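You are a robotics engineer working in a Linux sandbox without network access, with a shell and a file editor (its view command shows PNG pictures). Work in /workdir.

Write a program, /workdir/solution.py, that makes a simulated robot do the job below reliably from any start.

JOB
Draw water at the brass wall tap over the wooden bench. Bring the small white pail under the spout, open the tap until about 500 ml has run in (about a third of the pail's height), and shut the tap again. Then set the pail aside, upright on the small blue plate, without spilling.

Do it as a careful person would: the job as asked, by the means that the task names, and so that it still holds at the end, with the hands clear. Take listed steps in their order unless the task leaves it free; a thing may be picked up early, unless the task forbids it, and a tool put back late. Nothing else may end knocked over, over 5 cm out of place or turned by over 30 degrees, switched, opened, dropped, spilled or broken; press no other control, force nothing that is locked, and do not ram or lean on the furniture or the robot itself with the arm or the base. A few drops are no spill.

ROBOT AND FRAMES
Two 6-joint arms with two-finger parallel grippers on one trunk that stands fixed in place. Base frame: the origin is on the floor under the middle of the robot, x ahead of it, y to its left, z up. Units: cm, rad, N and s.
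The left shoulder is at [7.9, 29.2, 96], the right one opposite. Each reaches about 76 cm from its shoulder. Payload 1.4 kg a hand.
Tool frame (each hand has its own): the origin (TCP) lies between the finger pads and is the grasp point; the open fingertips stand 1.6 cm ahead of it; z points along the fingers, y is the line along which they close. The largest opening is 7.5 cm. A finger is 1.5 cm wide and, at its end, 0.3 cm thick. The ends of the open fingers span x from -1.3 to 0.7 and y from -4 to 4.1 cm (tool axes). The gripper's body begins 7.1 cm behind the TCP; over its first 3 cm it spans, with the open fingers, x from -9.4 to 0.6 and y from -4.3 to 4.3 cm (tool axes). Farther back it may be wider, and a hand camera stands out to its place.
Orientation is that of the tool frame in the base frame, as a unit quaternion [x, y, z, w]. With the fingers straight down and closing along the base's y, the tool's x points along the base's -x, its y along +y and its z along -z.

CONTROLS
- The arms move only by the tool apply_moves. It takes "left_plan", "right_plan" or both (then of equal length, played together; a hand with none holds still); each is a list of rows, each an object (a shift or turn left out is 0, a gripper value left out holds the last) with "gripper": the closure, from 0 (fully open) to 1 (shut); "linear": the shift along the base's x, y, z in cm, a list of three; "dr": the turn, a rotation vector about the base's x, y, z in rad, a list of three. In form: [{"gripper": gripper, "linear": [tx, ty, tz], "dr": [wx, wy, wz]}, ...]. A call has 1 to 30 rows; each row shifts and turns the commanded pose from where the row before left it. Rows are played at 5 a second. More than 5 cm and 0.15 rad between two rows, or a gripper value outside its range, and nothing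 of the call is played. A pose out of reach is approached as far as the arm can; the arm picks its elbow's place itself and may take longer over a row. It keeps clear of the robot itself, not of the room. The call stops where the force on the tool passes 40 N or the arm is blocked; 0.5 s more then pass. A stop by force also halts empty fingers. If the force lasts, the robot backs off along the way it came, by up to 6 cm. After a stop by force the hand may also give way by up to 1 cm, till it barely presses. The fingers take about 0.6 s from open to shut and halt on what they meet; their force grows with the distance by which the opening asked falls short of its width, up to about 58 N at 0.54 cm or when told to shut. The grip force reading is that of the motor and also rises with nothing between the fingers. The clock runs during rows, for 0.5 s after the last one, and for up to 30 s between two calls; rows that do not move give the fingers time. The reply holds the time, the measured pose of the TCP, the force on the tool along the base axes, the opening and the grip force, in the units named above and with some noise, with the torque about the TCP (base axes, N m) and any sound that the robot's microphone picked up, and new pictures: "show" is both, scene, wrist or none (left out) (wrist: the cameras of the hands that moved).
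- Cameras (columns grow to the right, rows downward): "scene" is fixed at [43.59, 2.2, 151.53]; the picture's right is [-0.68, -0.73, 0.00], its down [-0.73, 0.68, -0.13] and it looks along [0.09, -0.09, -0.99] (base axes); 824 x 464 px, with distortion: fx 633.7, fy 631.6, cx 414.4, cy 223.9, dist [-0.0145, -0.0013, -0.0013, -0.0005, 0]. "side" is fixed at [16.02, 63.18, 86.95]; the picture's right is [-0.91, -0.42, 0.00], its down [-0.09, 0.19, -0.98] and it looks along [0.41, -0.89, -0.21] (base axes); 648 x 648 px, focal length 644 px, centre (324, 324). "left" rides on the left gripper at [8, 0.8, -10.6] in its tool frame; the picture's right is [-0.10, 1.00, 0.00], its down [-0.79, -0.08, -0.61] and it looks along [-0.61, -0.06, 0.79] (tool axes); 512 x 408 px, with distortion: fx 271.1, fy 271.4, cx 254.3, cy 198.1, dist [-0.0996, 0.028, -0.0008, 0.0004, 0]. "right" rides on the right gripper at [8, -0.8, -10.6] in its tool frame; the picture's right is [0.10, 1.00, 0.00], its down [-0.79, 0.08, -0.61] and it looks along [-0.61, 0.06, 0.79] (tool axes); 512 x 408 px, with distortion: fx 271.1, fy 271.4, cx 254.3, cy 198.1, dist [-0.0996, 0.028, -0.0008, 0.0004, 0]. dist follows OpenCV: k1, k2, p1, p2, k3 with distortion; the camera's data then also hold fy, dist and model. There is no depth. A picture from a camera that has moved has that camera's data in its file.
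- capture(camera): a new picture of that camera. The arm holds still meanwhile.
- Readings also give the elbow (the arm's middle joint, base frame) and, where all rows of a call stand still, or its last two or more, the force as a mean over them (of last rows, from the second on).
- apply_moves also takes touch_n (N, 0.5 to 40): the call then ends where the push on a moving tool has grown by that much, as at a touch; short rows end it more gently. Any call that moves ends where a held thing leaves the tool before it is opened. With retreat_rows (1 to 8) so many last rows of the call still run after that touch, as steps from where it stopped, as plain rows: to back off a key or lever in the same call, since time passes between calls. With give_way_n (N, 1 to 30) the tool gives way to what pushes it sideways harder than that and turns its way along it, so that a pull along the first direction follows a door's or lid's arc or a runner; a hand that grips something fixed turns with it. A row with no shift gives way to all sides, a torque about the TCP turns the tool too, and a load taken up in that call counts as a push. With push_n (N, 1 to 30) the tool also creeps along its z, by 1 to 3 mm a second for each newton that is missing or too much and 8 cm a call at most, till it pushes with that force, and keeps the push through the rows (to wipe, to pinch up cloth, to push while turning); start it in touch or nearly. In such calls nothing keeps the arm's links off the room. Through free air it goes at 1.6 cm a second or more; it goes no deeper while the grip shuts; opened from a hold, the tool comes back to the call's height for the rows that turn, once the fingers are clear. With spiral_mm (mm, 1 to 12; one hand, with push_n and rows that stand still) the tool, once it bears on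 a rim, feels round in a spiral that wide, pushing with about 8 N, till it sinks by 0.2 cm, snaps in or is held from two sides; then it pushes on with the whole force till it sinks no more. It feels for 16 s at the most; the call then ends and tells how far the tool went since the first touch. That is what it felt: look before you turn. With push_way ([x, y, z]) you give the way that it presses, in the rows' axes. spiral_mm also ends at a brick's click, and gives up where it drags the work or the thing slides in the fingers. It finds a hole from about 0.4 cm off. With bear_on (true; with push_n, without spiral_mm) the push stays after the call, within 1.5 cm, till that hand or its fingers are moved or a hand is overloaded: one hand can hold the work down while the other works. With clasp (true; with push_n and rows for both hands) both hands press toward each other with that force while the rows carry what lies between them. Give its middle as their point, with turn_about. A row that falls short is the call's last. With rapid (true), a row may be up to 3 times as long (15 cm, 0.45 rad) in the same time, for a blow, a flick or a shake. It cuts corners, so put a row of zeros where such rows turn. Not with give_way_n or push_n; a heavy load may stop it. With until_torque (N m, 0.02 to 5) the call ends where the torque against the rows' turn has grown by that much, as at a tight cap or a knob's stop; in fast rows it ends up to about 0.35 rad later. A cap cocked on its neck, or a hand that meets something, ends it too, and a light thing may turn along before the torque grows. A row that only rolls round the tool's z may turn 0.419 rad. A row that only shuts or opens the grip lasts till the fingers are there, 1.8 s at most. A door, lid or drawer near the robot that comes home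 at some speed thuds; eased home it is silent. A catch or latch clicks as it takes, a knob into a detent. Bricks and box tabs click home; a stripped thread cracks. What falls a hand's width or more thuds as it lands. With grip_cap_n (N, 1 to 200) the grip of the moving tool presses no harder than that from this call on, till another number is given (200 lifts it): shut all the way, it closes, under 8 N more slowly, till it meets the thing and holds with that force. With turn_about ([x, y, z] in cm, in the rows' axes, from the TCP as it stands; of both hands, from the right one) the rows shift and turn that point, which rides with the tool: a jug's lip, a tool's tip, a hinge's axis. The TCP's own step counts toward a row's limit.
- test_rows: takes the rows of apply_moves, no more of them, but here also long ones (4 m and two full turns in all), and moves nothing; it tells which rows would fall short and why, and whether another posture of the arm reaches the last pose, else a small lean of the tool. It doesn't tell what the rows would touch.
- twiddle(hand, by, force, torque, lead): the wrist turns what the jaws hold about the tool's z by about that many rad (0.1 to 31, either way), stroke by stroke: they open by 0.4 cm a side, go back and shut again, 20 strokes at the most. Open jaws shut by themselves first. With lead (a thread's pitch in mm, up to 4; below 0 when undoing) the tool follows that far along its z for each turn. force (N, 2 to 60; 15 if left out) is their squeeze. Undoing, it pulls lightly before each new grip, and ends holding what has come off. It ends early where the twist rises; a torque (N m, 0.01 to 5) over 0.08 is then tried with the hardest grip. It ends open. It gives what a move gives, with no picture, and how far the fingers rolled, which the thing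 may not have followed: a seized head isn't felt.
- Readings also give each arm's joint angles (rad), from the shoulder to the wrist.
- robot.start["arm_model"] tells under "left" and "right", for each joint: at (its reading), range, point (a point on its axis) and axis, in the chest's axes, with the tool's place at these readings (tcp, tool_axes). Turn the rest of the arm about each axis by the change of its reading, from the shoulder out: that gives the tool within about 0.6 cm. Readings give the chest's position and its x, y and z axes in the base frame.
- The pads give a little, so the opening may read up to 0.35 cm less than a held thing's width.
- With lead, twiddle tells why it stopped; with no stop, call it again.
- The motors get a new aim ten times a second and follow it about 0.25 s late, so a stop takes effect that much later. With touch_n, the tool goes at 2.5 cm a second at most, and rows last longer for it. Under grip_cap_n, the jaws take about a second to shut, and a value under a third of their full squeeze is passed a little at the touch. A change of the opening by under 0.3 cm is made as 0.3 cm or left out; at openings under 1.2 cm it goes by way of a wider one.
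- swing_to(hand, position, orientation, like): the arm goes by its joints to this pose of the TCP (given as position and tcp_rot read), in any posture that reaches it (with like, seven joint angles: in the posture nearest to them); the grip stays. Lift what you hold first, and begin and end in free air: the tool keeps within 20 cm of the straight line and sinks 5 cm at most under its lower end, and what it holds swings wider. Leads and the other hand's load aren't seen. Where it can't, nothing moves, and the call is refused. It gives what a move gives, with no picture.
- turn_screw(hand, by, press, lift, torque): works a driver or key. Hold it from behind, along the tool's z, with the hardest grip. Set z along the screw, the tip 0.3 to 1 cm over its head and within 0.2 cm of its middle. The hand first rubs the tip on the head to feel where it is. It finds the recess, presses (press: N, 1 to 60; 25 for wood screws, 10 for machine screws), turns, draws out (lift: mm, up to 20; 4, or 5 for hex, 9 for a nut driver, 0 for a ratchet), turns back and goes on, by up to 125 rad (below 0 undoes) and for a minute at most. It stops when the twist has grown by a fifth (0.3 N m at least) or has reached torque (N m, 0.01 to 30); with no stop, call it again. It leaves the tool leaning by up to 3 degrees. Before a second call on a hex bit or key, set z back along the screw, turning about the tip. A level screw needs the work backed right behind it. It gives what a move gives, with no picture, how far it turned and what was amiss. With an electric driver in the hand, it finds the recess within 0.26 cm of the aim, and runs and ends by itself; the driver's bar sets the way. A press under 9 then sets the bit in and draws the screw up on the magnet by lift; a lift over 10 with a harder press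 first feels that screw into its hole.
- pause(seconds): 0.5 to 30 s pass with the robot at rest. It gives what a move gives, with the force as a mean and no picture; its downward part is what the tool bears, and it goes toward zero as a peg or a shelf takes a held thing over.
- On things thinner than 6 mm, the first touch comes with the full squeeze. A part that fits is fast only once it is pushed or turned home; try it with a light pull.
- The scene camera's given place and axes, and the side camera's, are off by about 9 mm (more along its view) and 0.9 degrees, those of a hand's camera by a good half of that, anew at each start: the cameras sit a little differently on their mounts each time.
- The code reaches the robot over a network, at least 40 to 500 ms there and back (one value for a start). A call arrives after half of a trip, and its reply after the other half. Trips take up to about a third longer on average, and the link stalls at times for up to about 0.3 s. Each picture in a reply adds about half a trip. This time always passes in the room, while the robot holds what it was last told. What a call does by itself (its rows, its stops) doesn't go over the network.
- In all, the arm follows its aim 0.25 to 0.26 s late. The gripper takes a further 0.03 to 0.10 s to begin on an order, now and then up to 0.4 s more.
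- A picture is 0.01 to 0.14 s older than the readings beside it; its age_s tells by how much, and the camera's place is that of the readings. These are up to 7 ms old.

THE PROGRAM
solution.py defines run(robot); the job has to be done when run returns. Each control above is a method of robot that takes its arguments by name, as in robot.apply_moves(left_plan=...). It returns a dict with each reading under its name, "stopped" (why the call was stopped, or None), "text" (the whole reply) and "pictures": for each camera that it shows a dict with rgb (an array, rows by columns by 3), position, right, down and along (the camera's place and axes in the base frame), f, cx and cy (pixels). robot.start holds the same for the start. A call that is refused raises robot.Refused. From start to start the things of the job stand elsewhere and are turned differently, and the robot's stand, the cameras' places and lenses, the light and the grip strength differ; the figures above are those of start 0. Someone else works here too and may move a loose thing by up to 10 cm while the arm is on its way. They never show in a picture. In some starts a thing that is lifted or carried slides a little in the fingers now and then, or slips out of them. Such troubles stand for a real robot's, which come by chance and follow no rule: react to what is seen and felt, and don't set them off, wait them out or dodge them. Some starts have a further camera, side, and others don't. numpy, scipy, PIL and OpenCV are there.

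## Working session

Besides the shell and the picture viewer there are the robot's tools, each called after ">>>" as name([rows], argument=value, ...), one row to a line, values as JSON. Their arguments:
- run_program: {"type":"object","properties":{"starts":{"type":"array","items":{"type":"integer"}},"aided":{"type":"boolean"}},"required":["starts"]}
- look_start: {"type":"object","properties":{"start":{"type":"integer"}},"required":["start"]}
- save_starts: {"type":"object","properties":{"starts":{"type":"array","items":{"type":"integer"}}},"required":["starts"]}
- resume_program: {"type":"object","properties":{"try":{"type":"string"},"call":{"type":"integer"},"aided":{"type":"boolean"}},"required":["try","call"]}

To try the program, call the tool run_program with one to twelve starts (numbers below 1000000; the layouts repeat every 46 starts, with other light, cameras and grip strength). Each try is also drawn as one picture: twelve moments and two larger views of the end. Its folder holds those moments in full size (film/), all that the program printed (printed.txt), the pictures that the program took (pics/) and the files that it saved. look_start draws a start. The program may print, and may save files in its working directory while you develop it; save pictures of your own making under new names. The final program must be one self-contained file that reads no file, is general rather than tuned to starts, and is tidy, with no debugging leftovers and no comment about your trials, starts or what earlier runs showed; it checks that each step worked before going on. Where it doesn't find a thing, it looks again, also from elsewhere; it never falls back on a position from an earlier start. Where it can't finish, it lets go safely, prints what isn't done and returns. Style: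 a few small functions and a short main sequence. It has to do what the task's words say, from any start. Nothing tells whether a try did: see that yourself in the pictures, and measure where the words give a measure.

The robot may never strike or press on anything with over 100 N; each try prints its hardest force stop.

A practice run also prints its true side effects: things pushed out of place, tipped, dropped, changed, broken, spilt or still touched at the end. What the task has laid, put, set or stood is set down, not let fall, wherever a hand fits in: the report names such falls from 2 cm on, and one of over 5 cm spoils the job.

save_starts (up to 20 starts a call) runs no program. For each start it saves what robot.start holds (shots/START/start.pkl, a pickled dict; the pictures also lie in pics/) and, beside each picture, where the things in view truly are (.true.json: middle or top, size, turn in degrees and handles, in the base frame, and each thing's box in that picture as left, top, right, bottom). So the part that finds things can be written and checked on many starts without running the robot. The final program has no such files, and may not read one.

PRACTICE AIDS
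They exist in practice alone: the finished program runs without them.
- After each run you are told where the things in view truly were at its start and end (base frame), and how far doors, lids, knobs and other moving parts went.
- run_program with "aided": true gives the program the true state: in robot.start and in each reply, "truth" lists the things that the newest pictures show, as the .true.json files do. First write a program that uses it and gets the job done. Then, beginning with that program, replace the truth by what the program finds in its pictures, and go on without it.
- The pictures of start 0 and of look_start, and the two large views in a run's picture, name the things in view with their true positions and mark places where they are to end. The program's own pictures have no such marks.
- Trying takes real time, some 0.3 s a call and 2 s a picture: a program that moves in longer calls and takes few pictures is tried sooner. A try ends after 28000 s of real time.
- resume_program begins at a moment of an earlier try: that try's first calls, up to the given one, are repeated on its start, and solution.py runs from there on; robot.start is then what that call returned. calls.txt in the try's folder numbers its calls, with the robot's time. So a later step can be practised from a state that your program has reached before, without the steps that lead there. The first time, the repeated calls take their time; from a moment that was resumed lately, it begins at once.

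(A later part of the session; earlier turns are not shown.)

```bash
cd /workdir && cat p1.py && cat dbg.py
```

```text
"""Draw about 500 ml at the wall tap into the pail, and stand the pail on the plate.

The left hand carries the pail by its rim; the right hand works the tap and lends its camera.
Lengths are in cm, angles in degrees, poses are 4x4 matrices in the base frame.
"""
from contextlib import suppress

import cv2
import numpy as np
from numpy.linalg import inv, norm
from scipy.ndimage import map_coordinates
from scipy.optimize import least_squares
from scipy.spatial.transform import Rotation

BENCH_Z, WELL_Z, PLATE_Z, TAP_Z = 45.0, 45.8, 47.3, 74.2    # bench top, plate well and rim, tap cross
PAIL_HEIGHT, RIM_RADIUS, BASE_RADIUS, INNER_RADIUS, PLATE_RADIUS = 14.0, 6.92, 5.6, 5.45, 8.9
SPOUT = np.array([-4.9, 0.0, -11.6])                         # outlet, from the middle of the tap's cross
EDGE, RIDGE = ((-1, 1.0), (1, -1.0)), ((-2, -0.5), (0, 1.0), (2, -0.5))   # (offset, weight) across a line


class Trouble(Exception):
    """A step did not work."""


def frame(shift=(0, 0, 0), turn=(0, 0, 0)):
    """The pose with this position and rotation vector."""
    pose = np.eye(4)
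    pose[:3, :3], pose[:3, 3] = Rotation.from_rotvec(np.radians(turn)).as_matrix(), shift
    return pose


def turn_of(pose):
    return np.degrees(Rotation.from_matrix(pose[:3, :3]).as_rotvec())


def bearing(way):
    return np.degrees(np.arctan2(way[1], way[0]))


def cylinder(a, b, radius, turns=False):
    """Points round both ends of a cylinder; the fourth column marks parts that turn with their thing."""
    axis = np.subtract(b, a) + [0, 0, 1e-9]
    across = np.linalg.svd([axis])[2][1:]
    angles = np.linspace(0, 2 * np.pi, 64, endpoint=False)
    ring = radius * np.c_[np.cos(angles), np.sin(angles)] @ across
    return np.c_[np.r_[ring + a, ring + b], np.full(128, turns)]


def tap_parts():
    bend = [(0, 0, -5.1), (-2.8, 0, -5.1), (-4.2, 0, -5.95), (-4.9, 0, -8.1), SPOUT]
    rods = np.array([(1, 0, 0), (0, 1, 0), (-1, 0, 0), (0, -1, 0)])
    return ([cylinder(a, b, 1.03) for a, b in zip(bend, bend[1:])]
            + [cylinder((0, 0, -4.9), (5.6, 0, -4.9), 1.2), cylinder((5.6, 0, -4.9), (5.8, 0, -4.9), 2.9)]
            + [cylinder((0, 0, a), (0, 0, b), r) for a, b, r in ((-6.5, -2.85, 1.5), (-3, 0, 0.95), (-0.9, 0.5, 1.2))]
            + [cylinder(a * rod, b * rod, r, True) for rod in rods for a, b, r in ((0, 3.45, 0.4), (3, 3.25, 0.58))])


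# ---------------------------------------------------------------- seeing

class Thing:
    """A shape to look for: its state (position, rotation vector) and how far each of these six may be off."""

    def __init__(self, name, parts, profile, state, doubt):
        self.name, self.parts, self.profile = name, parts, profile
        self.state, self.doubt = np.array(state, float), np.array(doubt, float)

    @property
    def at(self):
        return self.state[:3]

    def place(self, points, state):
        turned = Rotation.from_rotvec(np.radians(state[3:])).apply(points[:, :3])
        return state[:3] + np.where(points[:, 3:] > 0.5, turned, points[:, :3])


class View:
    """A picture, freed of distortion, with a map for each thing of how much its pixels look like that thing."""

    def __init__(self, picture, camera):
        self.camera = camera
        self.focal, self.centre = np.array([picture["f"], picture["fy"]]), np.array([picture["cx"], picture["cy"]])
        lens = np.r_[np.c_[np.diag(self.focal), self.centre], [[0, 0, 1]]]
        rgb = cv2.undistort(picture["rgb"].astype(np.float32), lens, np.array(picture["dist"], float))
        rgb = cv2.GaussianBlur(rgb, (0, 0), 0.7) + 20
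        rgb /= np.median(rgb[rgb[..., 2] >= np.percentile(rgb[..., 2], 85)], axis=0)
        log = np.log(rgb)
        self.light, warmth = log.mean(2), log[..., :2].mean(2) - log[..., 2]
        ridge = cv2.morphologyEx(rgb[..., 2], cv2.MORPH_TOPHAT, np.ones((9, 9)))
        brass = np.clip((warmth + 0.25 * np.minimum(self.light, 0)) / 0.4, 0, 1)
        self.cues = {"tap": np.where(self.light < -0.6, cv2.morphologyEx(brass, cv2.MORPH_CLOSE, np.ones((15, 15))), brass),
                     "plate": np.clip(0.5 - warmth / 0.6, 0, 1) * (cv2.erode(warmth, np.ones((9, 9))) < -0.15),
                     "pail": np.tanh(ridge / 0.12) * (self.light > -0.6),
                     "water": -self.light - warmth}

    def pixels(self, points, camera=None):
        camera = self.camera if camera is None else camera
        local = (points - camera[:3, 3]) @ camera[:3, :3]
        return local[..., :2] / np.maximum(local[..., 2:], 1) * self.focal + self.centre

    def response(self, name, profile, pixels, normals, width):
        """How well lines through these pixels, lying across these normals, match a profile."""
        cue = cv2.GaussianBlur(self.cues[name], (0, 0), width / 2)
        return sum(weight * map_coordinates(cue, np.moveaxis(pixels + offset * width * normals, -1, 0)[::-1],
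                                            order=1, mode="nearest") for offset, weight in profile)

    def outline(self, thing, state):
        """Points along a thing's silhouette, in its own frame, and their outward normals in the picture."""
        covered, points, normals = np.zeros(self.light.shape, np.float32), [], []
        for part in thing.parts:
            pixels = self.pixels(thing.place(part, state))
            hull = cv2.convexHull(pixels.astype(np.float32), returnPoints=False)[:, 0]
            cv2.fillConvexPoly(covered, pixels[hull].round().astype(np.int32), 1)
            hull = np.r_[hull, hull[0]]
            sides = np.diff(pixels[hull], axis=0)
            length = np.r_[0, np.cumsum(norm(sides, axis=1))]
            along = np.arange(0.1, length[-1], max(2.5, length[-1] / 150))
            points.append(np.transpose([np.interp(along, length, column) for column in part[hull].T]))
            sides = sides[np.searchsorted(length, along) - 1]
            normals.append(sides[:, ::-1] * [1, -1] / norm(sides, axis=1)[:, None])
        points, normals = np.vstack(points), np.vstack(normals)
        beside = self.pixels(thing.place(points, state)) + 2 * normals
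        free = map_coordinates(covered, beside.T[::-1], order=0) == 0
        return points[free], normals[free]

    def search(self, thing):
        """The state, on a grid round the expected one, at which a thing's outline matches best."""
        points, normals = self.outline(thing, thing.state)
        some = slice(None, None, max(1, len(points) // 60))
        distance = norm(thing.at - self.camera[:3, 3])
        step = max(0.5, distance / 70)
        shifts = np.stack(np.meshgrid(*[np.linspace(-reach, reach, int(2 * reach / step) | 1)
                                        for reach in thing.doubt[:3] + 3.5]), -1).reshape(-1, 1, 3)
        placed, width = thing.place(points[some], thing.state), 250 * step / distance
        score = np.concatenate([self.response(thing.name, thing.profile, self.pixels(placed + batch), normals[some], width).sum(1)
                                for batch in np.array_split(shifts, 1 + len(shifts) // 4000)])
        return thing.state + np.r_[shifts[score.argmax(), 0], 0, 0, 0]

    def trace(self, thing, state, camera, reach):
        """Outline points whose line is found within reach pixels, and their share of the outline in the picture."""
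        points, normals = self.outline(thing, state)
        pixels, offsets = self.pixels(thing.place(points, state), camera), np.arange(-reach, reach + 0.1, 0.2)
        tried = pixels[:, None] + offsets[:, None] * normals[:, None]
        response = self.response(thing.name, thing.profile, tried, normals[:, None], 1.4)
        best = response.argmax(1)
        shown = np.all((pixels > 0) & (pixels < self.light.shape[::-1]), axis=1)
        found = shown & (response.max(1) > 0.15) & (best > 0) & (best < len(offsets) - 1)
        return (points[found], normals[found], tried[found, best[found]]), found.mean() / max(shown.mean(), 0.7)


def fit(view, camera, things, states, doubt):
    """Adjust the camera's pose and the things' states till the outlines lie on the picture's lines."""
    expected = np.r_[np.zeros(6), np.ravel([thing.state for thing in things])]
    doubt = np.r_[doubt, np.ravel([thing.doubt for thing in things])]
    values = np.ravel(states)

    def misfit(values, traces, slack):
        offset, *states = values.reshape(-1, 6)
        moved = camera @ frame(offset[:3], offset[3:])
        gaps = [((view.pixels(thing.place(points, state), moved) - pixels) * normals).sum(1)
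                for thing, state, (points, normals, pixels) in zip(things, states, traces)]
        return np.r_[slack * np.arctan(np.concatenate(gaps) / slack) / 1.5, (values - expected) / doubt]

    for reach in (11, 8, 5, 3, 2, 2):
        offset, *states = values.reshape(-1, 6)
        view.camera = camera @ frame(offset[:3], offset[3:])
        traces, shares = zip(*[view.trace(thing, state, view.camera, reach) for thing, state in zip(things, states)])
        values = least_squares(misfit, values, args=(traces, reach / 2), x_scale="jac", max_nfev=8).x
    view.traces = traces
    return values.reshape(-1, 6), shares[-1]


def recognise(view, things, doubt):
    """Find those things that the picture shows, and update their states and the view's camera."""
    camera, seen, states = view.camera, [], np.zeros((1, 6))
    view.shares = {}
    for thing in things:
        trial, share = fit(view, camera, seen + [thing], np.r_[states, [view.search(thing)]], doubt)
        view.shares[thing.name] = round(share, 2)
        if share > (0.3 if thing.name == "plate" else 0.45):
            seen, states = seen + [thing], trial
        view.camera = camera @ frame(states[0, :3], states[0, 3:])
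    for thing, state in zip(seen, states[1:]):
        thing.state = state
    return seen


def gauge(view, pail):
    """The water in the pail in ml, from the line that it draws on the far wall."""
    pose, flare = frame(pail.at, pail.state[3:]), (RIM_RADIUS - BASE_RADIUS) / PAIL_HEIGHT
    eye, levels = (inv(pose) @ view.camera)[:3, 3], np.arange(1, 11, 0.05)[:, None]
    angles = np.radians(bearing(-eye) + np.arange(-75, 76))
    outward = np.array([np.cos(angles), np.sin(angles)])
    slant = pose[2, :2] @ outward / pose[2, 2]
    radius = (INNER_RADIUS + flare * levels) / (1 + flare * slant)
    wall = np.dstack([radius * outward[0], radius * outward[1], levels - PAIL_HEIGHT - radius * slant])
    mouth = wall + (eye - wall) * wall[..., 2:] / (wall[..., 2:] - eye[2])
    pixels = view.pixels(wall @ pose[:3, :3].T + pail.at)
    cue = cv2.blur(map_coordinates(view.cues["water"], pixels.T[::-1], order=1).T, (9, 5))
    steps = np.where(norm(mouth, axis=2)[:-12] < RIM_RADIUS - 0.6, cue[:-12] - cue[12:], 0)
    score = np.median(steps, axis=1)
    level = levels[score.argmax() + 6, 0]
    view.water = score.max(), level
    return np.pi * (INNER_RADIUS + flare * level / 2) ** 2 * (level - 0.5) if score.max() > 0.04 else 0.0


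# ---- debugging appendix
import pickle, sys, traceback
np.set_printoptions(precision=2, suppress=True, linewidth=200)
TR = {}; LOG = []; N = [0, 0]
def _caller():
    return '<'.join(f.name for f in traceback.extract_stack()[::-1][2:7] if f.name not in ('_go','_follow','_look','_play','_run','<module>','run','see','go','bring','_bring','<lambda>'))
_note0 = Job.note
def _note(self, reply):
    N[0] += 1
    ex = [l for l in reply['text'].split('\n') if not l.startswith(('left_', 'right_', 'chest', 'clock', 'stops so far')) and 'joints allow' not in l]
    if ex or reply['stopped']: print('    TEXT', N[0], reply['stopped'], str(ex)[:330])
    if reply.get('pictures'): TR.update({t['name']: t for t in reply.get('truth') or []}); self.fresh = [t['name'] for t in reply.get('truth') or []]
    if reply.get('pictures') and self.right.width < 2 and self.right.load is None and 'tap head' in self.fresh: print('    HEAD', N[0], reply['clock'], TR['tap head']['now'])
    if reply.get('pictures'): N[1] += 1
    return _note0(self, reply)
Job.note = _note
_follow0 = Hand.follow
def _follow(self, poses, *a, **k):
    st = _follow0(self, poses, *a, **k); R = self.read(); s = self.side; r = self.job.readings
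    print(' %3d %s t%.1f' % (N[0], s[0], r['clock']), _caller()[:22], 'to', poses[-1][:3, 3], 'err', R[:3, 3] - poses[-1][:3, 3], turn_of(R @ inv(poses[-1])).round(1), 'F', r[s + '_ft_force'], 'w', self.width, 'el', r[s + '_joint angles'][3], 'ht %.0f/%.0f' % (bearing(R[:2, 2]), np.degrees(np.arccos(-R[2, 2]))), 'lag', change(R, self.command).round(1), 'slack %.1f' % norm(self.slack[:3]) if self.slack.any() else '')
    return st
Hand.follow = _follow
_bring0 = Hand.bring
def _bring(self, *a):
    ok = _bring0(self, *a)
    if not ok: print('LEVEL held up', N[0], _caller()[:20])
    return ok
Hand.bring = _bring
_grip0 = Hand.grip
def _grip(self, w, *a):
    _grip0(self, w, *a); print(' %3d %s grip' % (N[0], self.side[0]), w, '->', self.width, self.job.readings[self.side + '_finger_force'])
Hand.grip = _grip
_look0 = Job.look
def _look(self, hand, *a):
    prior = dict(fix=hand.fix.copy(), things=[(t.state.copy(), t.doubt.copy()) for t in (self.tap, self.plate, self.pail)], side=hand.side, names=[t.name for t in a[0]], sway=(a[1:] or [2.5])[0])
    v = _look0(self, hand, *a)
    prior.update(n=N[0], k=N[1], read=hand.read(), width=hand.width, who=_caller(), clock=self.readings['clock'], truth={k: TR[k] for k in self.fresh}, post=[t.state.copy() for t in (self.tap, self.plate, self.pail)], camera=v.camera, tips=np.median(hand.tips or [np.zeros(3)], axis=0))
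    LOG.append(prior)
    T = hand.read() @ hand.fix
    print('LOOK %d %s t%.1f' % (N[0], hand.side, self.readings['clock']), _caller()[:30], {k: float(x) for k, x in v.shares.items()}, 'fix', T[:3, 3] - hand.read()[:3, 3], turn_of(T @ inv(hand.read())), 'tips', v.shift)
    off = np.array(TR['tap head']['centre'][:2] + [0]) - [*self.tap.at[:2], 0] if 'tap head' in TR else np.zeros(3)
    o = '        '
    if self.tap in v.seen: o += 'head %.1f (true %s) anchor %s ' % (self.tap.state[5], TR.get('tap head', {}).get('now'), off[:2])
    if self.plate in v.seen: o += 'plate %s true %s ' % ((self.plate.at + off)[:2], TR.get('side plate', {}).get('centre'))
    if self.pail in v.seen:
        P = frame(self.pail.at, self.pail.state[3:]); t = TR.get('small berry pail', {})
        o += 'pail %s lean %.1f true %s %s' % (P[:3, 3] - 7 * P[:3, 2] + off, np.degrees(np.arccos(P[2, 2])), t.get('centre'), t.get('tilt'))
    print(o)
    return v
Job.look = _look
_run = run
def run(robot):
    TR.clear(); LOG.clear(); N[:] = [0, 0]
    TR.update({t['name']: t for t in robot.start.get('truth') or []})
    import contextlib, time; t0 = time.time(); c0 = time.process_time()
    with open('log.txt', 'w') as f, contextlib.redirect_stdout(f):
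        try: _run(robot)
        except Exception: traceback.print_exc(file=sys.stdout)
    print(''.join(l for l in open('log.txt') if l.startswith(('TROUBLE', 'Trace', '  File', 'LEVEL', 'About', 'The water')) or 'Error' in l)[-1100:])
    import resource; print('real %.0f s, cpu %.0f s, %d MB' % (time.time() - t0, time.process_time() - c0, resource.getrusage(0).ru_maxrss / 1024))
    pickle.dump(LOG, open('log.pkl', 'wb'))
```

```bash
cd /workdir && cat sh.sh && grep -n "other arm\|TROUBLE\|held up" runs/044_start41/log.txt | head -40; ls runs | tail -14
```

```text
#!/bin/bash
# sh.sh run from to : compact log lines for calls in a range
awk -v a=$2 -v b=$3 '{n=($1=="LOOK"||$1=="TEXT"||$1=="HEAD")?$2:$1; if(n+0>0)c=n+0; if(c>=a&&c<=b)print}' runs/$1/log.txt | grep -v " watch<\| rest<\|stops so far" | sed -E 's/ +/ /g; s/\[ /[/g; s/ \]/]/g; s/ tips None//; s/anchor \[[^]]*\] //' | cut -c1-${4:-200}
89:    TEXT 78 None ['right hand out of reach, approached as far as the arm can: row 8 (row 8: the arm would meet the other arm; short by 1.2 cm and 0.07 rad)']
91:    TEXT 79 None ['right hand out of reach, approached as far as the arm can: row 1 (row 1: the arm would meet the other arm; short by 0.4 cm and 0.017 rad)']
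93:    TEXT 80 None ['right hand out of reach, approached as far as the arm can: row 1 (row 1: the arm would meet the other arm; short by 0.4 cm and 0.017 rad)']
97:    TEXT 82 None ['left hand out of reach, approached as far as the arm can: row 2 (row 2: the arm would meet the other arm; short by 0.4 cm and 0.017 rad)']
99:    TEXT 83 None ['left hand out of reach, approached as far as the arm can: row 2 (row 2: the arm would meet the other arm; short by 0.6 cm and 0.017 rad)']
101:    TEXT 84 None ['left hand out of reach, approached as far as the arm can: row 2 (row 2: the arm would meet the other arm; short by 0.4 cm and 0.017 rad)']
104:LEVEL held up 85 hold<carry<fill<work
108:    TEXT 88 None ['left hand out of reach, approached as far as the arm can: row 4 (row 4: the arm would meet the other arm; short by 0.4 cm and 0.017 rad)']
110:    TEXT 89 None ['left hand out of reach, approached as far as the arm can: row 3 (row 3: the arm would meet the other arm; short by 0.3 cm and 0.017 rad)']
112:    TEXT 90 None ['left hand out of reach, approached as far as the arm can: row 2 (row 2: the arm would meet the other arm; short by 0.3 cm and 0.017 rad)']
116:    TEXT 92 None ['left hand out of reach, approached as far as the arm can: row 2 (row 2: the arm would meet the other arm; short by 0.3 cm and 0.017 rad)']
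118:    TEXT 93 None ['left hand out of reach, approached as far as the arm can: row 2 (row 2: the arm would meet the other arm; short by 0.4 cm and 0.017 rad)']
120:    TEXT 94 None ['left hand out of reach, approached as far as the arm can: row 2 (row 2: the arm would meet the other arm; short by 0.3 cm and 0.017 rad)']
124:    TEXT 96 None ['left hand out of reach, approached as far as the arm can: row 2 (row 2: the arm would meet the other arm; short by 0.7 cm and 0.017 rad)']
126:    TEXT 97 None ['left hand out of reach, approached as far as the arm can: row 1 (row 1: the arm would meet the other arm; short by 0.4 cm and 0.0 rad)']
128:    TEXT 98 None ['left hand out of reach, approached as far as the arm can: row 1 (row 1: the arm would meet the other arm; short by 0.3 cm and 0.0 rad)']
131:LEVEL held up 99 hold<carry<fill<work
134:    TEXT 101 None ['left hand out of reach, approached as far as the arm can: row 2 (row 2: the arm would meet the other arm; short by 0.8 cm and 0.017 rad)']
136:    TEXT 102 None ['left hand out of reach, approached as far as the arm can: row 2 (row 2: the arm would meet the other arm; short by 0.8 cm and 0.017 rad)']
138:    TEXT 103 None ['left hand out of reach, approached as far as the arm can: row 2 (row 2: the arm would meet the other arm; short by 0.7 cm and 0.017 rad)']
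141:LEVEL held up 104 hold<carry<fill<work
144:    TEXT 106 None ['left hand out of reach, approached as far as the arm can: row 1 (row 1: the arm would meet the other arm; short by 0.3 cm and 0.0 rad)']
146:    TEXT 107 None ['left hand out of reach, approached as far as the arm can: row 1 (row 1: the arm would meet the other arm; short by 0.4 cm and 0.0 rad)']
148:    TEXT 108 None ['left hand out of reach, approached as far as the arm can: row 1 (row 1: the arm would meet the other arm; short by 0.4 cm and 0.0 rad)']
151:LEVEL held up 109 hold<carry<fill<work
154:    TEXT 111 None ['left hand out of reach, approached as far as the arm can: row 2 (row 2: the arm would meet the other arm; short by 0.8 cm and 0.017 rad)']
156:    TEXT 112 None ['left hand out of reach, approached as far as the arm can: row 2 (row 2: the arm would meet the other arm; short by 0.7 cm and 0.017 rad)']
158:    TEXT 113 None ['left hand out of reach, approached as far as the arm can: row 1 (row 1: the arm would meet the other arm; short by 0.3 cm and 0.0 rad)']
161:LEVEL held up 114 hold<carry<fill<work
164:TROUBLE 174.0 the pail did not get to its place
165:    TEXT 116 None ['left hand out of reach, approached as far as the arm can: row 1 (row 1: the arm would meet the other arm; short by 0.3 cm and 0.0 rad)']
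167:    TEXT 117 None ['left hand out of reach, approached as far as the arm can: row 2 (row 2: the arm would meet the other arm; short by 0.8 cm and 0.017 rad)']
169:    TEXT 118 None ['left hand out of reach, approached as far as the arm can: row 1 (row 1: the arm would meet the other arm; short by 0.4 cm and 0.0 rad)']
172:LEVEL held up 119 hold<carry<fill<work
175:    TEXT 121 None ['left hand out of reach, approached as far as the arm can: row 1 (row 1: the arm would meet the other arm; short by 0.3 cm and 0.0 rad)']
177:    TEXT 122 None ['left hand out of reach, approached as far as the arm can: row 2 (row 2: the arm would meet the other arm; short by 0.8 cm and 0.017 rad)']
179:    TEXT 123 None ['left hand out of reach, approached as far as the arm can: row 1 (row 1: the arm would meet the other arm; short by 0.3 cm and 0.0 rad)']
182:LEVEL held up 124 hold<carry<fill<work
185:    TEXT 126 None ['left hand out of reach, approached as far as the arm can: row 2 (row 2: the arm would meet the other arm; short by 0.8 cm and 0.017 rad)']
187:    TEXT 127 None ['left hand out of reach, approached as far as the arm can: row 2 (row 2: the arm would meet the other arm; short by 0.7 cm and 0.017 rad)']
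043_start41
043_start44
044_start0
044_start17
044_start19
044_start21
044_start28
044_start29
044_start3
044_start30
044_start36
044_start4
044_start41
044_start45
```

```bash
cd /workdir && sed -n 78,104p runs/044_start41/log.txt | cut -c1-260; echo; grep -c "other arm" runs/04[34]_*/log.txt; cat runs/044_start41/calls.txt | sed -n 76,84p | cut -c1-300; cat kin.py | head -80
```

```text
        head 0.0 (true 0.0) anchor [-0.45 -1.06] plate [53.73  9.58] true [53.7, 9.9, 46.2] pail [56.46  7.66 55.84] lean 13.5 true [55.9, 7.4, 56.4] 17
  71 l t121.9 hold<carry to [55.85 11.56 65.93] err [-0.22  0.04 -0.36] [0.4 0.4 0.2] F [1.3, -1.1, -4.3] w 0.51 el 1.515 ht 12/44 lag [ 0.8 -0.6  1.7 -1.1 -1.8 -0.1] 
LOOK 72 right t122.8 hold<carry<fill<work {'tap': 0.77, 'plate': 0.37, 'pail': 0.6} fix [-0.61 -0.31  0.31] [-2.97  1.62 -0.51] tips None
        head 0.0 (true 0.0) anchor [-0.45 -1.06] plate [53.34  9.37] true [53.7, 9.9, 46.2] pail [54.27  7.85 56.3 ] lean 18.9 true [54.4, 7.6, 56.4] 21
  73 l t125.2 hold<carry to [57.26 10.34 65.24] err [ 0.68 -0.29  1.53] [-0.7 -1.5 -0.2] F [-2.6, 1.6, 0.7] w 0.51 el 1.227 ht 18/42 lag [ 0.1 -0.3  0.1 -0.2 -0.4  0.3] 
  74 l t126.6 hold<carry to [57.26 10.34 65.24] err [ 0.06 -0.04  0.25] [ 0.  -0.   0.3] F [-7.1, 5.3, 3.6] w 0.51 el 1.213 ht 19/41 lag [ 0.  -0.2 -0.1 -0.3 -0.4  0. ] 
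LOOK 75 right t127.6 hold<carry<fill<work {'tap': 0.72, 'plate': 0.38, 'pail': 0.45} fix [-0.89 -0.41  0.44] [-2.96  1.65 -0.5 ] tips None
        head 0.0 (true 0.0) anchor [-0.45 -1.06] plate [53.1   9.41] true [53.7, 9.9, 46.2] 
  76 r t130.1 watch<hold<carry to [51.14 -9.8  89.16] err [-0.37  0.41 -0.9 ] [-0.9  0.8  0.6] F [-3.6, -0.3, -1.8] w 7.5 el 1.182 ht 57/23 lag [ 0.2 -0.2  0.4  0.5 -0.4 -0.1] 
LOOK 77 right t130.9 hold<carry<fill<work {'tap': 0.74, 'plate': 0.65, 'pail': 0.45} fix [-1.89 -0.11  0.79] [-3.29  0.57 -0.37] tips None
        head 0.0 (true 0.0) anchor [-0.45 -1.06] plate [53.47  8.56] true [53.7, 9.9, 46.2] 
    TEXT 78 None ['right hand out of reach, approached as far as the arm can: row 8 (row 8: the arm would meet the other arm; short by 1.2 cm and 0.07 rad)']
  78 r t133.8 watch<hold<carry to [44.9   0.86 89.16] err [ 1.27 -2.37 -0.57] [0.  0.4 8.2] F [8.0, 4.6, 0.6] w 7.5 el 1.279 ht 24/24 lag [ 0.2 -0.2  0.4  0.5 -0.4 -0.1] 
    TEXT 79 None ['right hand out of reach, approached as far as the arm can: row 1 (row 1: the arm would meet the other arm; short by 0.4 cm and 0.017 rad)']
  79 r t134.7 watch<hold<carry to [44.9   0.86 89.16] err [ 1.26 -2.37 -0.58] [0.  0.4 8.2] F [4.1, 2.5, -0.4] w 7.5 el 1.279 ht 24/24 lag [ 0.2 -0.2  0.4  0.5 -0.4 -0.1] 
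    TEXT 80 None ['right hand out of reach, approached as far as the arm can: row 1 (row 1: the arm would meet the other arm; short by 0.4 cm and 0.017 rad)']
  80 r t135.5 watch<hold<carry to [44.9   0.86 89.16] err [ 1.26 -2.36 -0.58] [0.  0.4 8.2] F [4.6, 2.8, 0.4] w 7.5 el 1.279 ht 24/24 lag [ 0.2 -0.2  0.4  0.5 -0.4 -0.1] 
LOOK 81 right t136.3 hold<carry<fill<work {'tap': 0.82, 'plate': 0.44, 'pail': 0.6} fix [-0.05 -0.3   0.06] [-2.68  2.13 -0.39] tips None
        head 0.0 (true 0.0) anchor [-0.45 -1.06] plate [53.43  9.78] true [53.7, 9.9, 46.2] pail [55.98  6.85 56.41] lean 23.7 true [55.8, 6.5, 56.4] 25
    TEXT 82 None ['left hand out of reach, approached as far as the arm can: row 2 (row 2: the arm would meet the other arm; short by 0.4 cm and 0.017 rad)']
  82 l t138.0 hold<carry to [58.01  9.15 65.67] err [-0.7   1.11 -0.19] [-2.8 -1.9 -1.6] F [-2.9, 1.5, 0.7] w 0.51 el 1.213 ht 19/41 lag [ 0.1 -0.2 -0.1 -0.2 -0.4  0.2] 
    TEXT 83 None ['left hand out of reach, approached as far as the arm can: row 2 (row 2: the arm would meet the other arm; short by 0.6 cm and 0.017 rad)']
  83 l t139.0 hold<carry to [58.01  9.15 65.67] err [-0.7   1.11 -0.19] [-2.8 -1.9 -1.6] F [-3.9, 3.0, 1.5] w 0.51 el 1.213 ht 19/41 lag [ 0.1 -0.2 -0.1 -0.2 -0.4  0.2] 
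    TEXT 84 None ['left hand out of reach, approached as far as the arm can: row 2 (row 2: the arm would meet the other arm; short by 0.4 cm and 0.017 rad)']
  84 l t140.0 hold<carry to [58.01  9.15 65.67] err [-0.7   1.11 -0.2 ] [-2.8 -1.9 -1.6] F [-3.6, 2.2, 1.0] w 0.51 el 1.213 ht 19/41 lag [ 0.1 -0.2 -0.1 -0.2 -0.4  0.2] 
  85 l t141.0 relax<hold<carry to [57.36 10.07 65.34] err [-0.04  0.17  0.14] [ 0.3  0.4 -0. ] F [-5.3, 3.5, 2.3] w 0.51 el 1.208 ht 19/41 lag [ 0.  -0.2 -0.1 -0.3 -0.4  0. ] 
LEVEL held up 85 hold<carry<fill<work

runs/043_start10/log.txt:0
runs/043_start14/log.txt:0
runs/043_start16/log.txt:0
runs/043_start24/log.txt:0
runs/043_start29/log.txt:0
runs/043_start3/log.txt:0
runs/043_start33/log.txt:0
runs/043_start34/log.txt:0
runs/043_start35/log.txt:0
runs/043_start4/log.txt:0
runs/043_start41/log.txt:8
runs/043_start44/log.txt:0
runs/044_start0/log.txt:0
runs/044_start17/log.txt:0
runs/044_start19/log.txt:0
runs/044_start21/log.txt:0
runs/044_start28/log.txt:0
runs/044_start29/log.txt:0
runs/044_start3/log.txt:0
runs/044_start30/log.txt:0
runs/044_start36/log.txt:0
runs/044_start4/log.txt:0
runs/044_start41/log.txt:40
runs/044_start45/log.txt:0
76 130.1 s apply_moves
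77 130.9 s apply_moves
78 133.8 s apply_moves
79 134.7 s apply_moves
80 135.5 s apply_moves
81 136.3 s apply_moves
82 138.0 s apply_moves
83 139.0 s apply_moves
84 140.0 s apply_moves
import numpy as np,pickle
from scipy.spatial.transform import Rotation as Rot
from scipy.optimize import least_squares
def fk(m,q,full=False):
    R=np.eye(3);t=np.zeros(3);pts=[]
    for a,p,q0,qi in zip(m['axis'],m['point'],m['at'],q):
        a=np.array(a);p=np.array(p); pts.append(R@p+t+[0,0,96])
        Rj=Rot.from_rotvec(a*(qi-q0)).as_matrix()
        t=R@(p-Rj@p)+t; R=R@Rj
    P=R@np.array(m['tcp'])+t+[0,0,96]; A=R@np.array(m['tool_axes']).T
    return (P,A,pts) if full else (P,A)
def tool(heading,tilt,roll=0):
    base=np.diag([-1.,1,-1])
    return (Rot.from_euler('z',heading,degrees=True)*Rot.from_euler('y',-tilt,degrees=True)).as_matrix()@base@Rot.from_euler('z',roll,degrees=True).as_matrix()
def ik(m,P,A,q0=None):
    idx=[0,1,3,4,5,6]; rg=np.array(m['range'])[idx]
    q=np.array(m['at'] if q0 is None else q0,float)
    def f(x):
        q[idx]=x; p,a=fk(m,q); return np.r_[p-P,30*Rot.from_matrix(a@A.T).as_rotvec()]
    r=least_squares(f,np.clip(q[idx],rg[:,0]+1e-3,rg[:,1]-1e-3),bounds=(rg[:,0],rg[:,1]))
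    q[idx]=r.x; return q,np.linalg.norm(r.fun)
if __name__=='__main__':
    s=pickle.load(open('shots/0/start.pkl','rb')); M=s['arm_model']
    np.set_printoptions(precision=2,suppress=True,linewidth=150)
    m=M['right']
    for e in (0.035,0.2,0.4,0.6,0.8,1.0):
        q=np.array(m['at']);q[3]=e; P,A,pts=fk(m,q,True); print(e,np.linalg.norm(pts[4]-pts[1]))
    for side in('right','left'):
      for T in [(69.1,5),(69.1,0),(64.1,5),(64.1,-5),(59.1,5),(59.1,-5)]:
        for tilt in (45,60,70,80,90):
            o=f'{side} {T} tilt {tilt}: '
            for h in ((0,15,30,45,60) if side=='right' else (-45,-30,-15,0,15,30)):
                P=np.array([T[0]-3*np.cos(np.radians(h)),T[1]-3*np.sin(np.radians(h)),74.4])
                q,e=ik(M[side],P,tool(h,tilt)); o+=f' h{h}: {"%.2f"%q[3] if e<0.05 else "X%.1f"%e}'
            print(o)
```

```bash
cd /workdir && sed -n 60,77p runs/044_start41/log.txt | cut -c1-230; echo ...; sed -n 104,116p runs/044_start41/log.txt | cut -c1-230; grep -n " r t" runs/044_start41/log.txt | sed -n 1,30p | cut -c1-200; python rv.py 044_start41 72 75 77 81
```

```text
  54 l t94.8 carry<fill to [53.02  2.6  64.17] err [-0.18 -0.02 -0.22] [ 0.2  0.4 -0.5] F [2.5, -1.7, -4.6] w 0.54 el 1.778 ht -25/63 lag [ 1.  -0.5  1.8 -2.  -2.1  0.5] 
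  55 l t96.3 carry<fill to [53.31  4.61 65.04] err [ 0.04 -0.11 -0.01] [ 0.2 -0.2  0.4] F [1.3, -2.3, -6.0] w 0.54 el 1.827 ht -22/63 lag [ 0.9 -0.4  1.8 -2.1 -2.   0.1] 
  56 l t97.7 carry<fill to [53.97  6.22 65.03] err [ 0.08  0.12 -0.02] [-0.1  0.   0.1] F [1.3, -0.4, -2.9] w 0.54 el 1.84 ht -20/63 lag [ 0.8 -0.5  1.8 -1.9 -2.1  0.1] 
  57 l t99.1 carry<fill to [54.57  7.93 65.04] err [-0.03 -0.08  0.14] [ 0.   0.1 -0.5] F [2.1, -1.3, -4.4] w 0.54 el 1.852 ht -18/63 lag [ 0.9 -0.4  1.6 -1.9 -2.3  0.5] 
  58 l t100.6 carry<fill to [55.36  9.19 65.18] err [-0.19  0.01 -0.08] [ 0.1 -0.3  0. ] F [1.2, -0.8, -7.4] w 0.54 el 1.843 ht -15/62 lag [ 1.1 -0.4  1.7 -1.8 -2.   0.5] 
  59 l t102.0 carry<fill to [56.17 10.52 65.19] err [-0.08 -0.04 -0.05] [ 0.1 -0.   0.2] F [-0.4, -0.1, -2.8] w 0.51 el 1.817 ht -12/61 lag [ 1.1 -0.4  1.8 -1.7 -2.1  0.3] 
  60 l t103.7 carry<fill to [56.99 11.44 64.9 ] err [-0.01 -0.07  0.  ] [-0.2 -0.1 -0.1] F [-1.0, 0.8, -3.8] w 0.51 el 1.756 ht -9/58 lag [ 1.2 -0.3  1.8 -1.4 -2.   0.4] 
  61 l t105.3 carry<fill to [57.9  12.39 64.67] err [ 0.08 -0.06  0.22] [-0.3 -0.2 -0.2] F [-2.5, 0.6, -1.2] w 0.51 el 1.682 ht -5/54 lag [ 1.1 -0.3  1.6 -1.  -1.9  0.5] 
  62 l t107.3 hold<carry to [59.78 13.44 64.87] err [ 0.5  -0.09  1.08] [-0.1 -0.5  0. ] F [-2.6, 0.7, 1.4] w 0.51 el 1.506 ht 5/52 lag [ 0.6 -0.2  0.5 -0.7 -1.5  0.4] 
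  63 l t108.6 hold<carry to [59.78 13.44 64.87] err [ 0.18 -0.02  0.23] [ 0.  -0.2 -0. ] F [-3.2, 1.0, 1.8] w 0.51 el 1.506 ht 5/51 lag [ 0.4 -0.2  0.3 -0.7 -1.3  0.4] 
  64 r t112.0 watch<hold<carry to [49.25 -2.81 86.46] err [ 0.18 -0.46  0.47] [ 0.5 -0.8 -0.9] F [-9.2, -5.6, -0.4] w 7.5 el 1.239 ht 35/25 lag [-0.2  0.3 -0.5 -0.2  0.4  0.6] 
LOOK 65 right t112.8 hold<carry<fill<work {'tap': 0.74, 'plate': 0.52, 'pail': 0.6} fix [-0.76 -0.26  0.23] [-2.97  1.65 -0.51] tips None
        head 0.0 (true 0.0) anchor [-0.45 -1.06] plate [53.14  9.37] true [53.7, 9.9, 46.2] pail [59.6   8.32 56.44] lean 7.7 true [59.9, 8.1, 56.4] 10
  66 l t114.9 hold<carry to [58.24 12.74 65.16] err [ 0.16  0.2  -0.72] [-0.5 -0.7  0.5] F [4.4, -1.1, -5.5] w 0.51 el 1.51 ht 7/49 lag [ 0.2 -0.4  1.  -0.2 -0.7 -0.1] 
  67 l t116.1 hold<carry to [58.24 12.74 65.16] err [-0.49  0.25 -0.46] [0.6 1.  0. ] F [1.5, 0.0, -4.2] w 0.51 el 1.524 ht 8/47 lag [ 0.7 -0.6  1.4 -0.7 -1.6 -0.1] 
  68 l t117.3 hold<carry to [58.24 12.74 65.16] err [-0.21  0.21 -0.18] [0.4 0.7 0.1] F [1.9, -1.1, -4.3] w 0.51 el 1.515 ht 8/47 lag [ 0.9 -0.8  1.6 -1.2 -2.3 -0.2] 
  69 l t119.0 hold<carry to [56.52 12.06 65.21] err [ 0.39 -0.29  0.33] [-0.5 -0.9 -0.3] F [5.6, -1.3, -5.1] w 0.51 el 1.515 ht 9/46 lag [ 0.5 -0.5  1.3 -0.7 -1.4  0.1] 
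LOOK 70 right t119.8 hold<carry<fill<work {'tap': 0.76, 'plate': 0.43, 'pail': 0.6} fix [-0.22 -0.1   0.22] [-2.94  1.6  -0.51] tips None
...
LEVEL held up 85 hold<carry<fill<work
  86 r t142.5 watch<hold<carry to [49.98 -3.4  86.25] err [-0.23  0.19  1.02] [ 0.2 -1.1 -0.4] F [-1.5, 0.6, 1.1] w 7.5 el 1.208 ht 34/25 lag [ 0.4 -0.4 -0.7  0.4  0.8  0.4] 
LOOK 87 right t143.3 hold<carry<fill<work {'tap': 0.83, 'plate': 0.37, 'pail': 0.52} fix [-0.92  0.01  0.28] [-2.91  1.68 -0.48] tips None
        head 0.0 (true 0.0) anchor [-0.45 -1.06] plate [53.34  9.54] true [53.7, 9.9, 46.2] pail [55.85  6.44 55.37] lean 21.5 true [55.9, 6.4, 56.4] 25
    TEXT 88 None ['left hand out of reach, approached as far as the arm can: row 4 (row 4: the arm would meet the other arm; short by 0.4 cm and 0.017 rad)']
  88 l t145.4 hold<carry to [58.21  8.87 66.33] err [-0.31  0.6  -0.41] [-2.8 -0.4  0.3] F [-5.8, 2.7, 1.9] w 0.51 el 1.091 ht 22/41 lag [ 0.  -0.2 -0.1 -0.3 -0.4  0. ] 
    TEXT 89 None ['left hand out of reach, approached as far as the arm can: row 3 (row 3: the arm would meet the other arm; short by 0.3 cm and 0.017 rad)']
  89 l t146.6 hold<carry to [58.21  8.87 66.33] err [-0.31  0.59 -0.41] [-2.8 -0.5  0.2] F [-5.4, 3.1, 2.2] w 0.51 el 1.089 ht 22/41 lag [ 0.  -0.2 -0.1 -0.3 -0.4  0. ] 
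    TEXT 90 None ['left hand out of reach, approached as far as the arm can: row 2 (row 2: the arm would meet the other arm; short by 0.3 cm and 0.017 rad)']
  90 l t147.7 hold<carry to [58.21  8.87 66.33] err [-0.31  0.59 -0.41] [-2.8 -0.5  0.2] F [-5.0, 3.6, 2.3] w 0.51 el 1.089 ht 22/41 lag [ 0.  -0.2 -0.1 -0.3 -0.4  0. ] 
LOOK 91 right t148.5 hold<carry<fill<work {'tap': 0.8, 'plate': 0.38, 'pail': 0.53} fix [-0.86  0.08  0.21] [-2.92  1.68 -0.5 ] tips None
        head 0.0 (true 0.0) anchor [-0.45 -1.06] plate [53.38  9.55] true [53.7, 9.9, 46.2] pail [56.6   6.15 56.75] lean 22.3 true [56.4, 6.1, 56.6] 27
    TEXT 92 None ['left hand out of reach, approached as far as the arm can: row 2 (row 2: the arm would meet the other arm; short by 0.3 cm and 0.017 rad)']
2:   2 r t4.5 watch<survey<work to [ 31.92 -18.24  84.75] err [ 0.05 -0.09 -0.22] [-0.4  0.5 -0.7] F [4.4, 2.7, -0.8] w 7.5 el 2.234 ht 23/14 lag [-0.1  0.1  0.2  0.3 -0.5  0.7] 
7:   6 r t13.4 approach<take<fetch<wo to [ 54.07 -37.13  68.77] err [0.13 0.26 0.63] [-0.6 -0.8  0.9] F [-4.3, 1.5, 2.2] w 6.0 el 1.719 ht 5/32 lag [-0.2 -0.2 -0.4  0.4  0.1 -0.4] 
10:   8 r t16.4 approach<take<fetch<wo to [ 52.11 -38.07  63.69] err [ 0.49 -0.13  0.15] [ 0.2 -0.6 -0.4] F [0.2, 1.0, 2.4] w 6.0 el 1.738 ht 5/33 lag [-0.7 -0.  -0.6  0.2  0.7 -0.1] 
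13:  10 r t19.5 approach<take<fetch<wo to [ 56.   -43.61  63.86] err [-0.31  0.25 -0.  ] [ 0.4 -0.4  0.8] F [-3.9, 1.2, 3.5] w 6.0 el 1.52 ht -10/33 lag [-0.4 -0.3 -0.6  0.   1.  -0.9] 
16:  12 r t24.1 take<fetch<work to [ 58.87 -46.19  57.37] err [-0.14 -0.37 -0.09] [ 0.6  1.1 -0.6] F [-2.7, -0.1, 5.0] w 6.0 el 1.513 ht -18/60 lag [-0.2  0.1 -0.5 -0.1 -0.3 -0.4] 
18:  14 r t27.4 take<fetch to [ 58.77 -46.64  59.76] err [-1.24  0.41 -1.86] [ 0.6  1.9 -0.1] F [2.3, -1.2, -5.3] w 1.04 el 1.595 ht -18/59 lag [ 1.  -0.3  1.4 -0.5 -1.9 -0.3] 
19:  15 r t28.8 take<fetch to [ 58.77 -46.64  59.76] err [-0.35 -0.03 -0.37] [ 0.1  0.8 -0.1] F [0.4, 0.2, -7.4] w 1.04 el 1.599 ht -18/60 lag [ 1.3 -0.2  1.7 -0.6 -2.7 -0.1] 
20:  16 r t30.4 carry<fetch to [ 57.37 -44.97  59.5 ] err [ 0.17 -0.25 -0.01] [ 0.2  0.1 -0.9] F [3.2, -0.7, -5.2] w 1.04 el 1.665 ht -14/60 lag [ 1.2  0.   1.8 -0.6 -2.8  0.7] 
21:  17 r t32.0 carry<fetch to [ 56.32 -43.22  59.61] err [ 0.03 -0.12  0.1 ] [ 0.3 -0.3  0.3] F [2.0, -0.7, -4.6] w 1.04 el 1.747 ht -8/61 lag [ 1.1  0.1  1.7 -0.7 -2.5  0.5] 
22:  18 r t33.7 carry<fetch to [ 55.26 -41.43  59.72] err [0.14 0.06 0.08] [-0.1 -0.  -0.2] F [1.6, -0.4, -5.2] w 1.04 el 1.81 ht -4/61 lag [ 1.   0.1  1.6 -0.5 -2.5  0.7] 
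23:  19 r t35.3 carry<fetch to [ 54.19 -39.59  59.84] err [-0.12 -0.02 -0.04] [ 0.2 -0.  -0. ] F [0.9, -0.8, -6.5] w 0.99 el 1.876 ht 1/61 lag [ 1.1  0.1  1.6 -0.4 -2.5  0.7] 
24:  20 r t37.0 carry<fetch to [ 53.28 -37.04  59.88] err [ 0.11 -0.22  0.2 ] [ 0.2 -0.2  0. ] F [0.7, -0.9, -4.6] w 0.99 el 1.922 ht 6/61 lag [ 1.   0.3  1.4 -0.4 -2.4  0.7] 
25:  21 r t38.6 carry<fetch to [ 52.46 -34.41  59.96] err [0.02 0.05 0.12] [-0.1 -0.1 -0.2] F [-0.8, -0.1, 0.5] w 0.99 el 1.967 ht 11/61 lag [ 1.   0.3  1.3 -0.  -2.3  0.9] 
26:  22 r t40.2 carry<fetch to [ 51.61 -31.72  60.04] err [ 0.11 -0.09  0.21] [ 0.1 -0.2  0.1] F [1.0, -1.3, -5.8] w 0.99 el 1.998 ht 17/61 lag [ 0.9  0.4  1.1  0.  -2.1  0.8] 
27:  23 r t41.8 carry<fetch to [ 51.26 -29.2   60.18] err [ 0.27 -0.09  0.13] [-0.2 -0.6  0.1] F [-0.9, -0.5, -0.9] w 0.99 el 2.007 ht 21/62 lag [ 0.6  0.4  1.   0.4 -1.5  0.7] 
28:  24 r t43.5 carry<fetch to [ 50.78 -26.57  60.11] err [ 0.04  0.05 -0.01] [ 0.1 -0.1 -0.1] F [-0.5, -0.9, -0.5] w 0.99 el 2.021 ht 25/61 lag [ 0.6  0.4  1.   0.4 -1.3  0.8] 
29:  25 r t45.1 carry<fetch to [ 50.28 -23.91  60.04] err [-0.09  0.04 -0.07] [ 0.1  0.2 -0.1] F [0.4, -0.4, -3.8] w 0.99 el 2.026 ht 29/61 lag [ 0.7  0.4  1.   0.4 -1.5  0.9] 
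30:  26 r t46.5 carry<fetch to [ 50.12 -21.55  59.99] err [-0.11  0.01  0.04] [-0.1  0.1  0.3] F [-1.3, -0.9, -2.1] w 0.72 el 2.021 ht 32/61 lag [ 0.8  0.3  1.   0.5 -1.5  0.6] 
31:  27 r t48.1 carry<fetch to [ 50.03 -19.23  61.1 ] err [ 0.11 -0.14 -0.12] [-0.  -0.1  0.4] F [0.1, -0.8, -6.1] w 0.72 el 2.03 ht 34/61 lag [ 0.7  0.5  1.1  0.6 -1.4  0.2] 
32:  28 r t49.8 carry<fetch to [ 49.94 -16.89  61.12] err [-0.32  0.01  0.03] [-0.   0.2  0.3] F [-1.6, -1.6, -2.6] w 0.72 el 2.032 ht 37/61 lag [ 1.   0.5  1.1  0.7 -1.6 -0.1] 
33:  29 r t51.4 carry<fetch to [ 50.04 -13.96  61.42] err [ 0.16 -0.04  0.03] [-0.1 -0.2  0. ] F [-1.6, -0.9, -2.0] w 0.72 el 1.991 ht 38/61 lag [ 0.8  0.5  1.   0.8 -1.3 -0.1] 
34:  30 r t53.0 carry<fetch to [ 50.46 -11.05  61.69] err [ 0.16 -0.06  0.02] [-0.2 -0.1 -0.1] F [-1.4, -1.6, -2.5] w 0.72 el 1.944 ht 38/61 lag [ 0.7  0.6  1.   1.  -1.2 -0. ] 
35:  31 r t56.2 set_down<fetch<work to [ 50.6  -11.14  57.12] err [0.48 0.35 0.74] [-0.2 -0.5  0.3] F [0.2, -0.7, 2.0] w 0.72 el 1.803 ht 38/61 lag [ 0.2  0.2  0.3  1.2 -0.7 -0.3] 
36:  32 r t57.5 relax<set_down<fetch<w to [ 51.08 -10.79  57.86] err [-0.19 -0.15 -0.29] [-0.2  0.5  0. ] F [-0.8, 0.3, 0.3] w 0.72 el 1.805 ht 38/61 lag [ 0.2  0.2  0.3  0.2 -0.5 -0. ] 
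38:  34 r t60.7 let_go<set_down<fetch< to [ 46.97 -14.09  64.84] err [-0.24  0.17 -0.41] [-0.   0.7 -0.3] F [0.4, 1.1, -4.8] w 4.51 el 2.201 ht 38/60 lag [ 0.4 -0.   0.7  0.2 -1.3  0.3] 
40:  36 r t65.2 rest<set_down<fetch<wo to [ 30.98 -29.91  88.02] err [0.2  0.31 0.35] [ 0.2 -0.2  1.2] F [-1.3, 1.1, -2.3] w 7.5 el 2.262 ht 2/14 lag [ 0.2 -0.3  0.3 -0.4 -0.9 -0.6] 
41:  37 r t66.2 rest<approach<take<fet to [ 30.98 -29.91  88.02] err [ 0.25 -0.08  0.36] [-0.4 -0.4 -0.4] F [1.4, 0.3, 0.1] w 7.5 el 2.262 ht -2/14 lag [-0.  -0.2 -0.  -0.  -0.5 -0.2] 
70:  64 r t112.0 watch<hold<carry to [49.25 -2.81 86.46] err [ 0.18 -0.46  0.47] [ 0.5 -0.8 -0.9] F [-9.2, -5.6, -0.4] w 7.5 el 1.239 ht 35/25 lag [-0.2  0.3 -0.5 -0.2  0.4  0.6] 
86:  76 r t130.1 watch<hold<carry to [51.14 -9.8  89.16] err [-0.37  0.41 -0.9 ] [-0.9  0.8  0.6] F [-3.6, -0.3, -1.8] w 7.5 el 1.182 ht 57/23 lag [ 0.2 -0.2  0.4  0.5 -0.4 -0.1] 
90:  78 r t133.8 watch<hold<carry to [44.9   0.86 89.16] err [ 1.27 -2.37 -0.57] [0.  0.4 8.2] F [8.0, 4.6, 0.6] w 7.5 el 1.279 ht 24/24 lag [ 0.2 -0.2  0.4  0.5 -0.4 -0.1] 
72 runs/044_start41/pics/091_right.png hold<carry<fill<work {'tap': 0.77, 'plate': 0.37, 'pail': 0.59}
75 runs/044_start41/pics/094_right.png hold<carry<fill<work {'tap': 0.72, 'plate': 0.38, 'pail': 0.45}
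77 runs/044_start41/pics/097_right.png hold<carry<fill<work {'tap': 0.74, 'plate': 0.65, 'pail': 0.46}
81 runs/044_start41/pics/101_right.png hold<carry<fill<work {'tap': 0.82, 'plate': 0.44, 'pail': 0.6}
```

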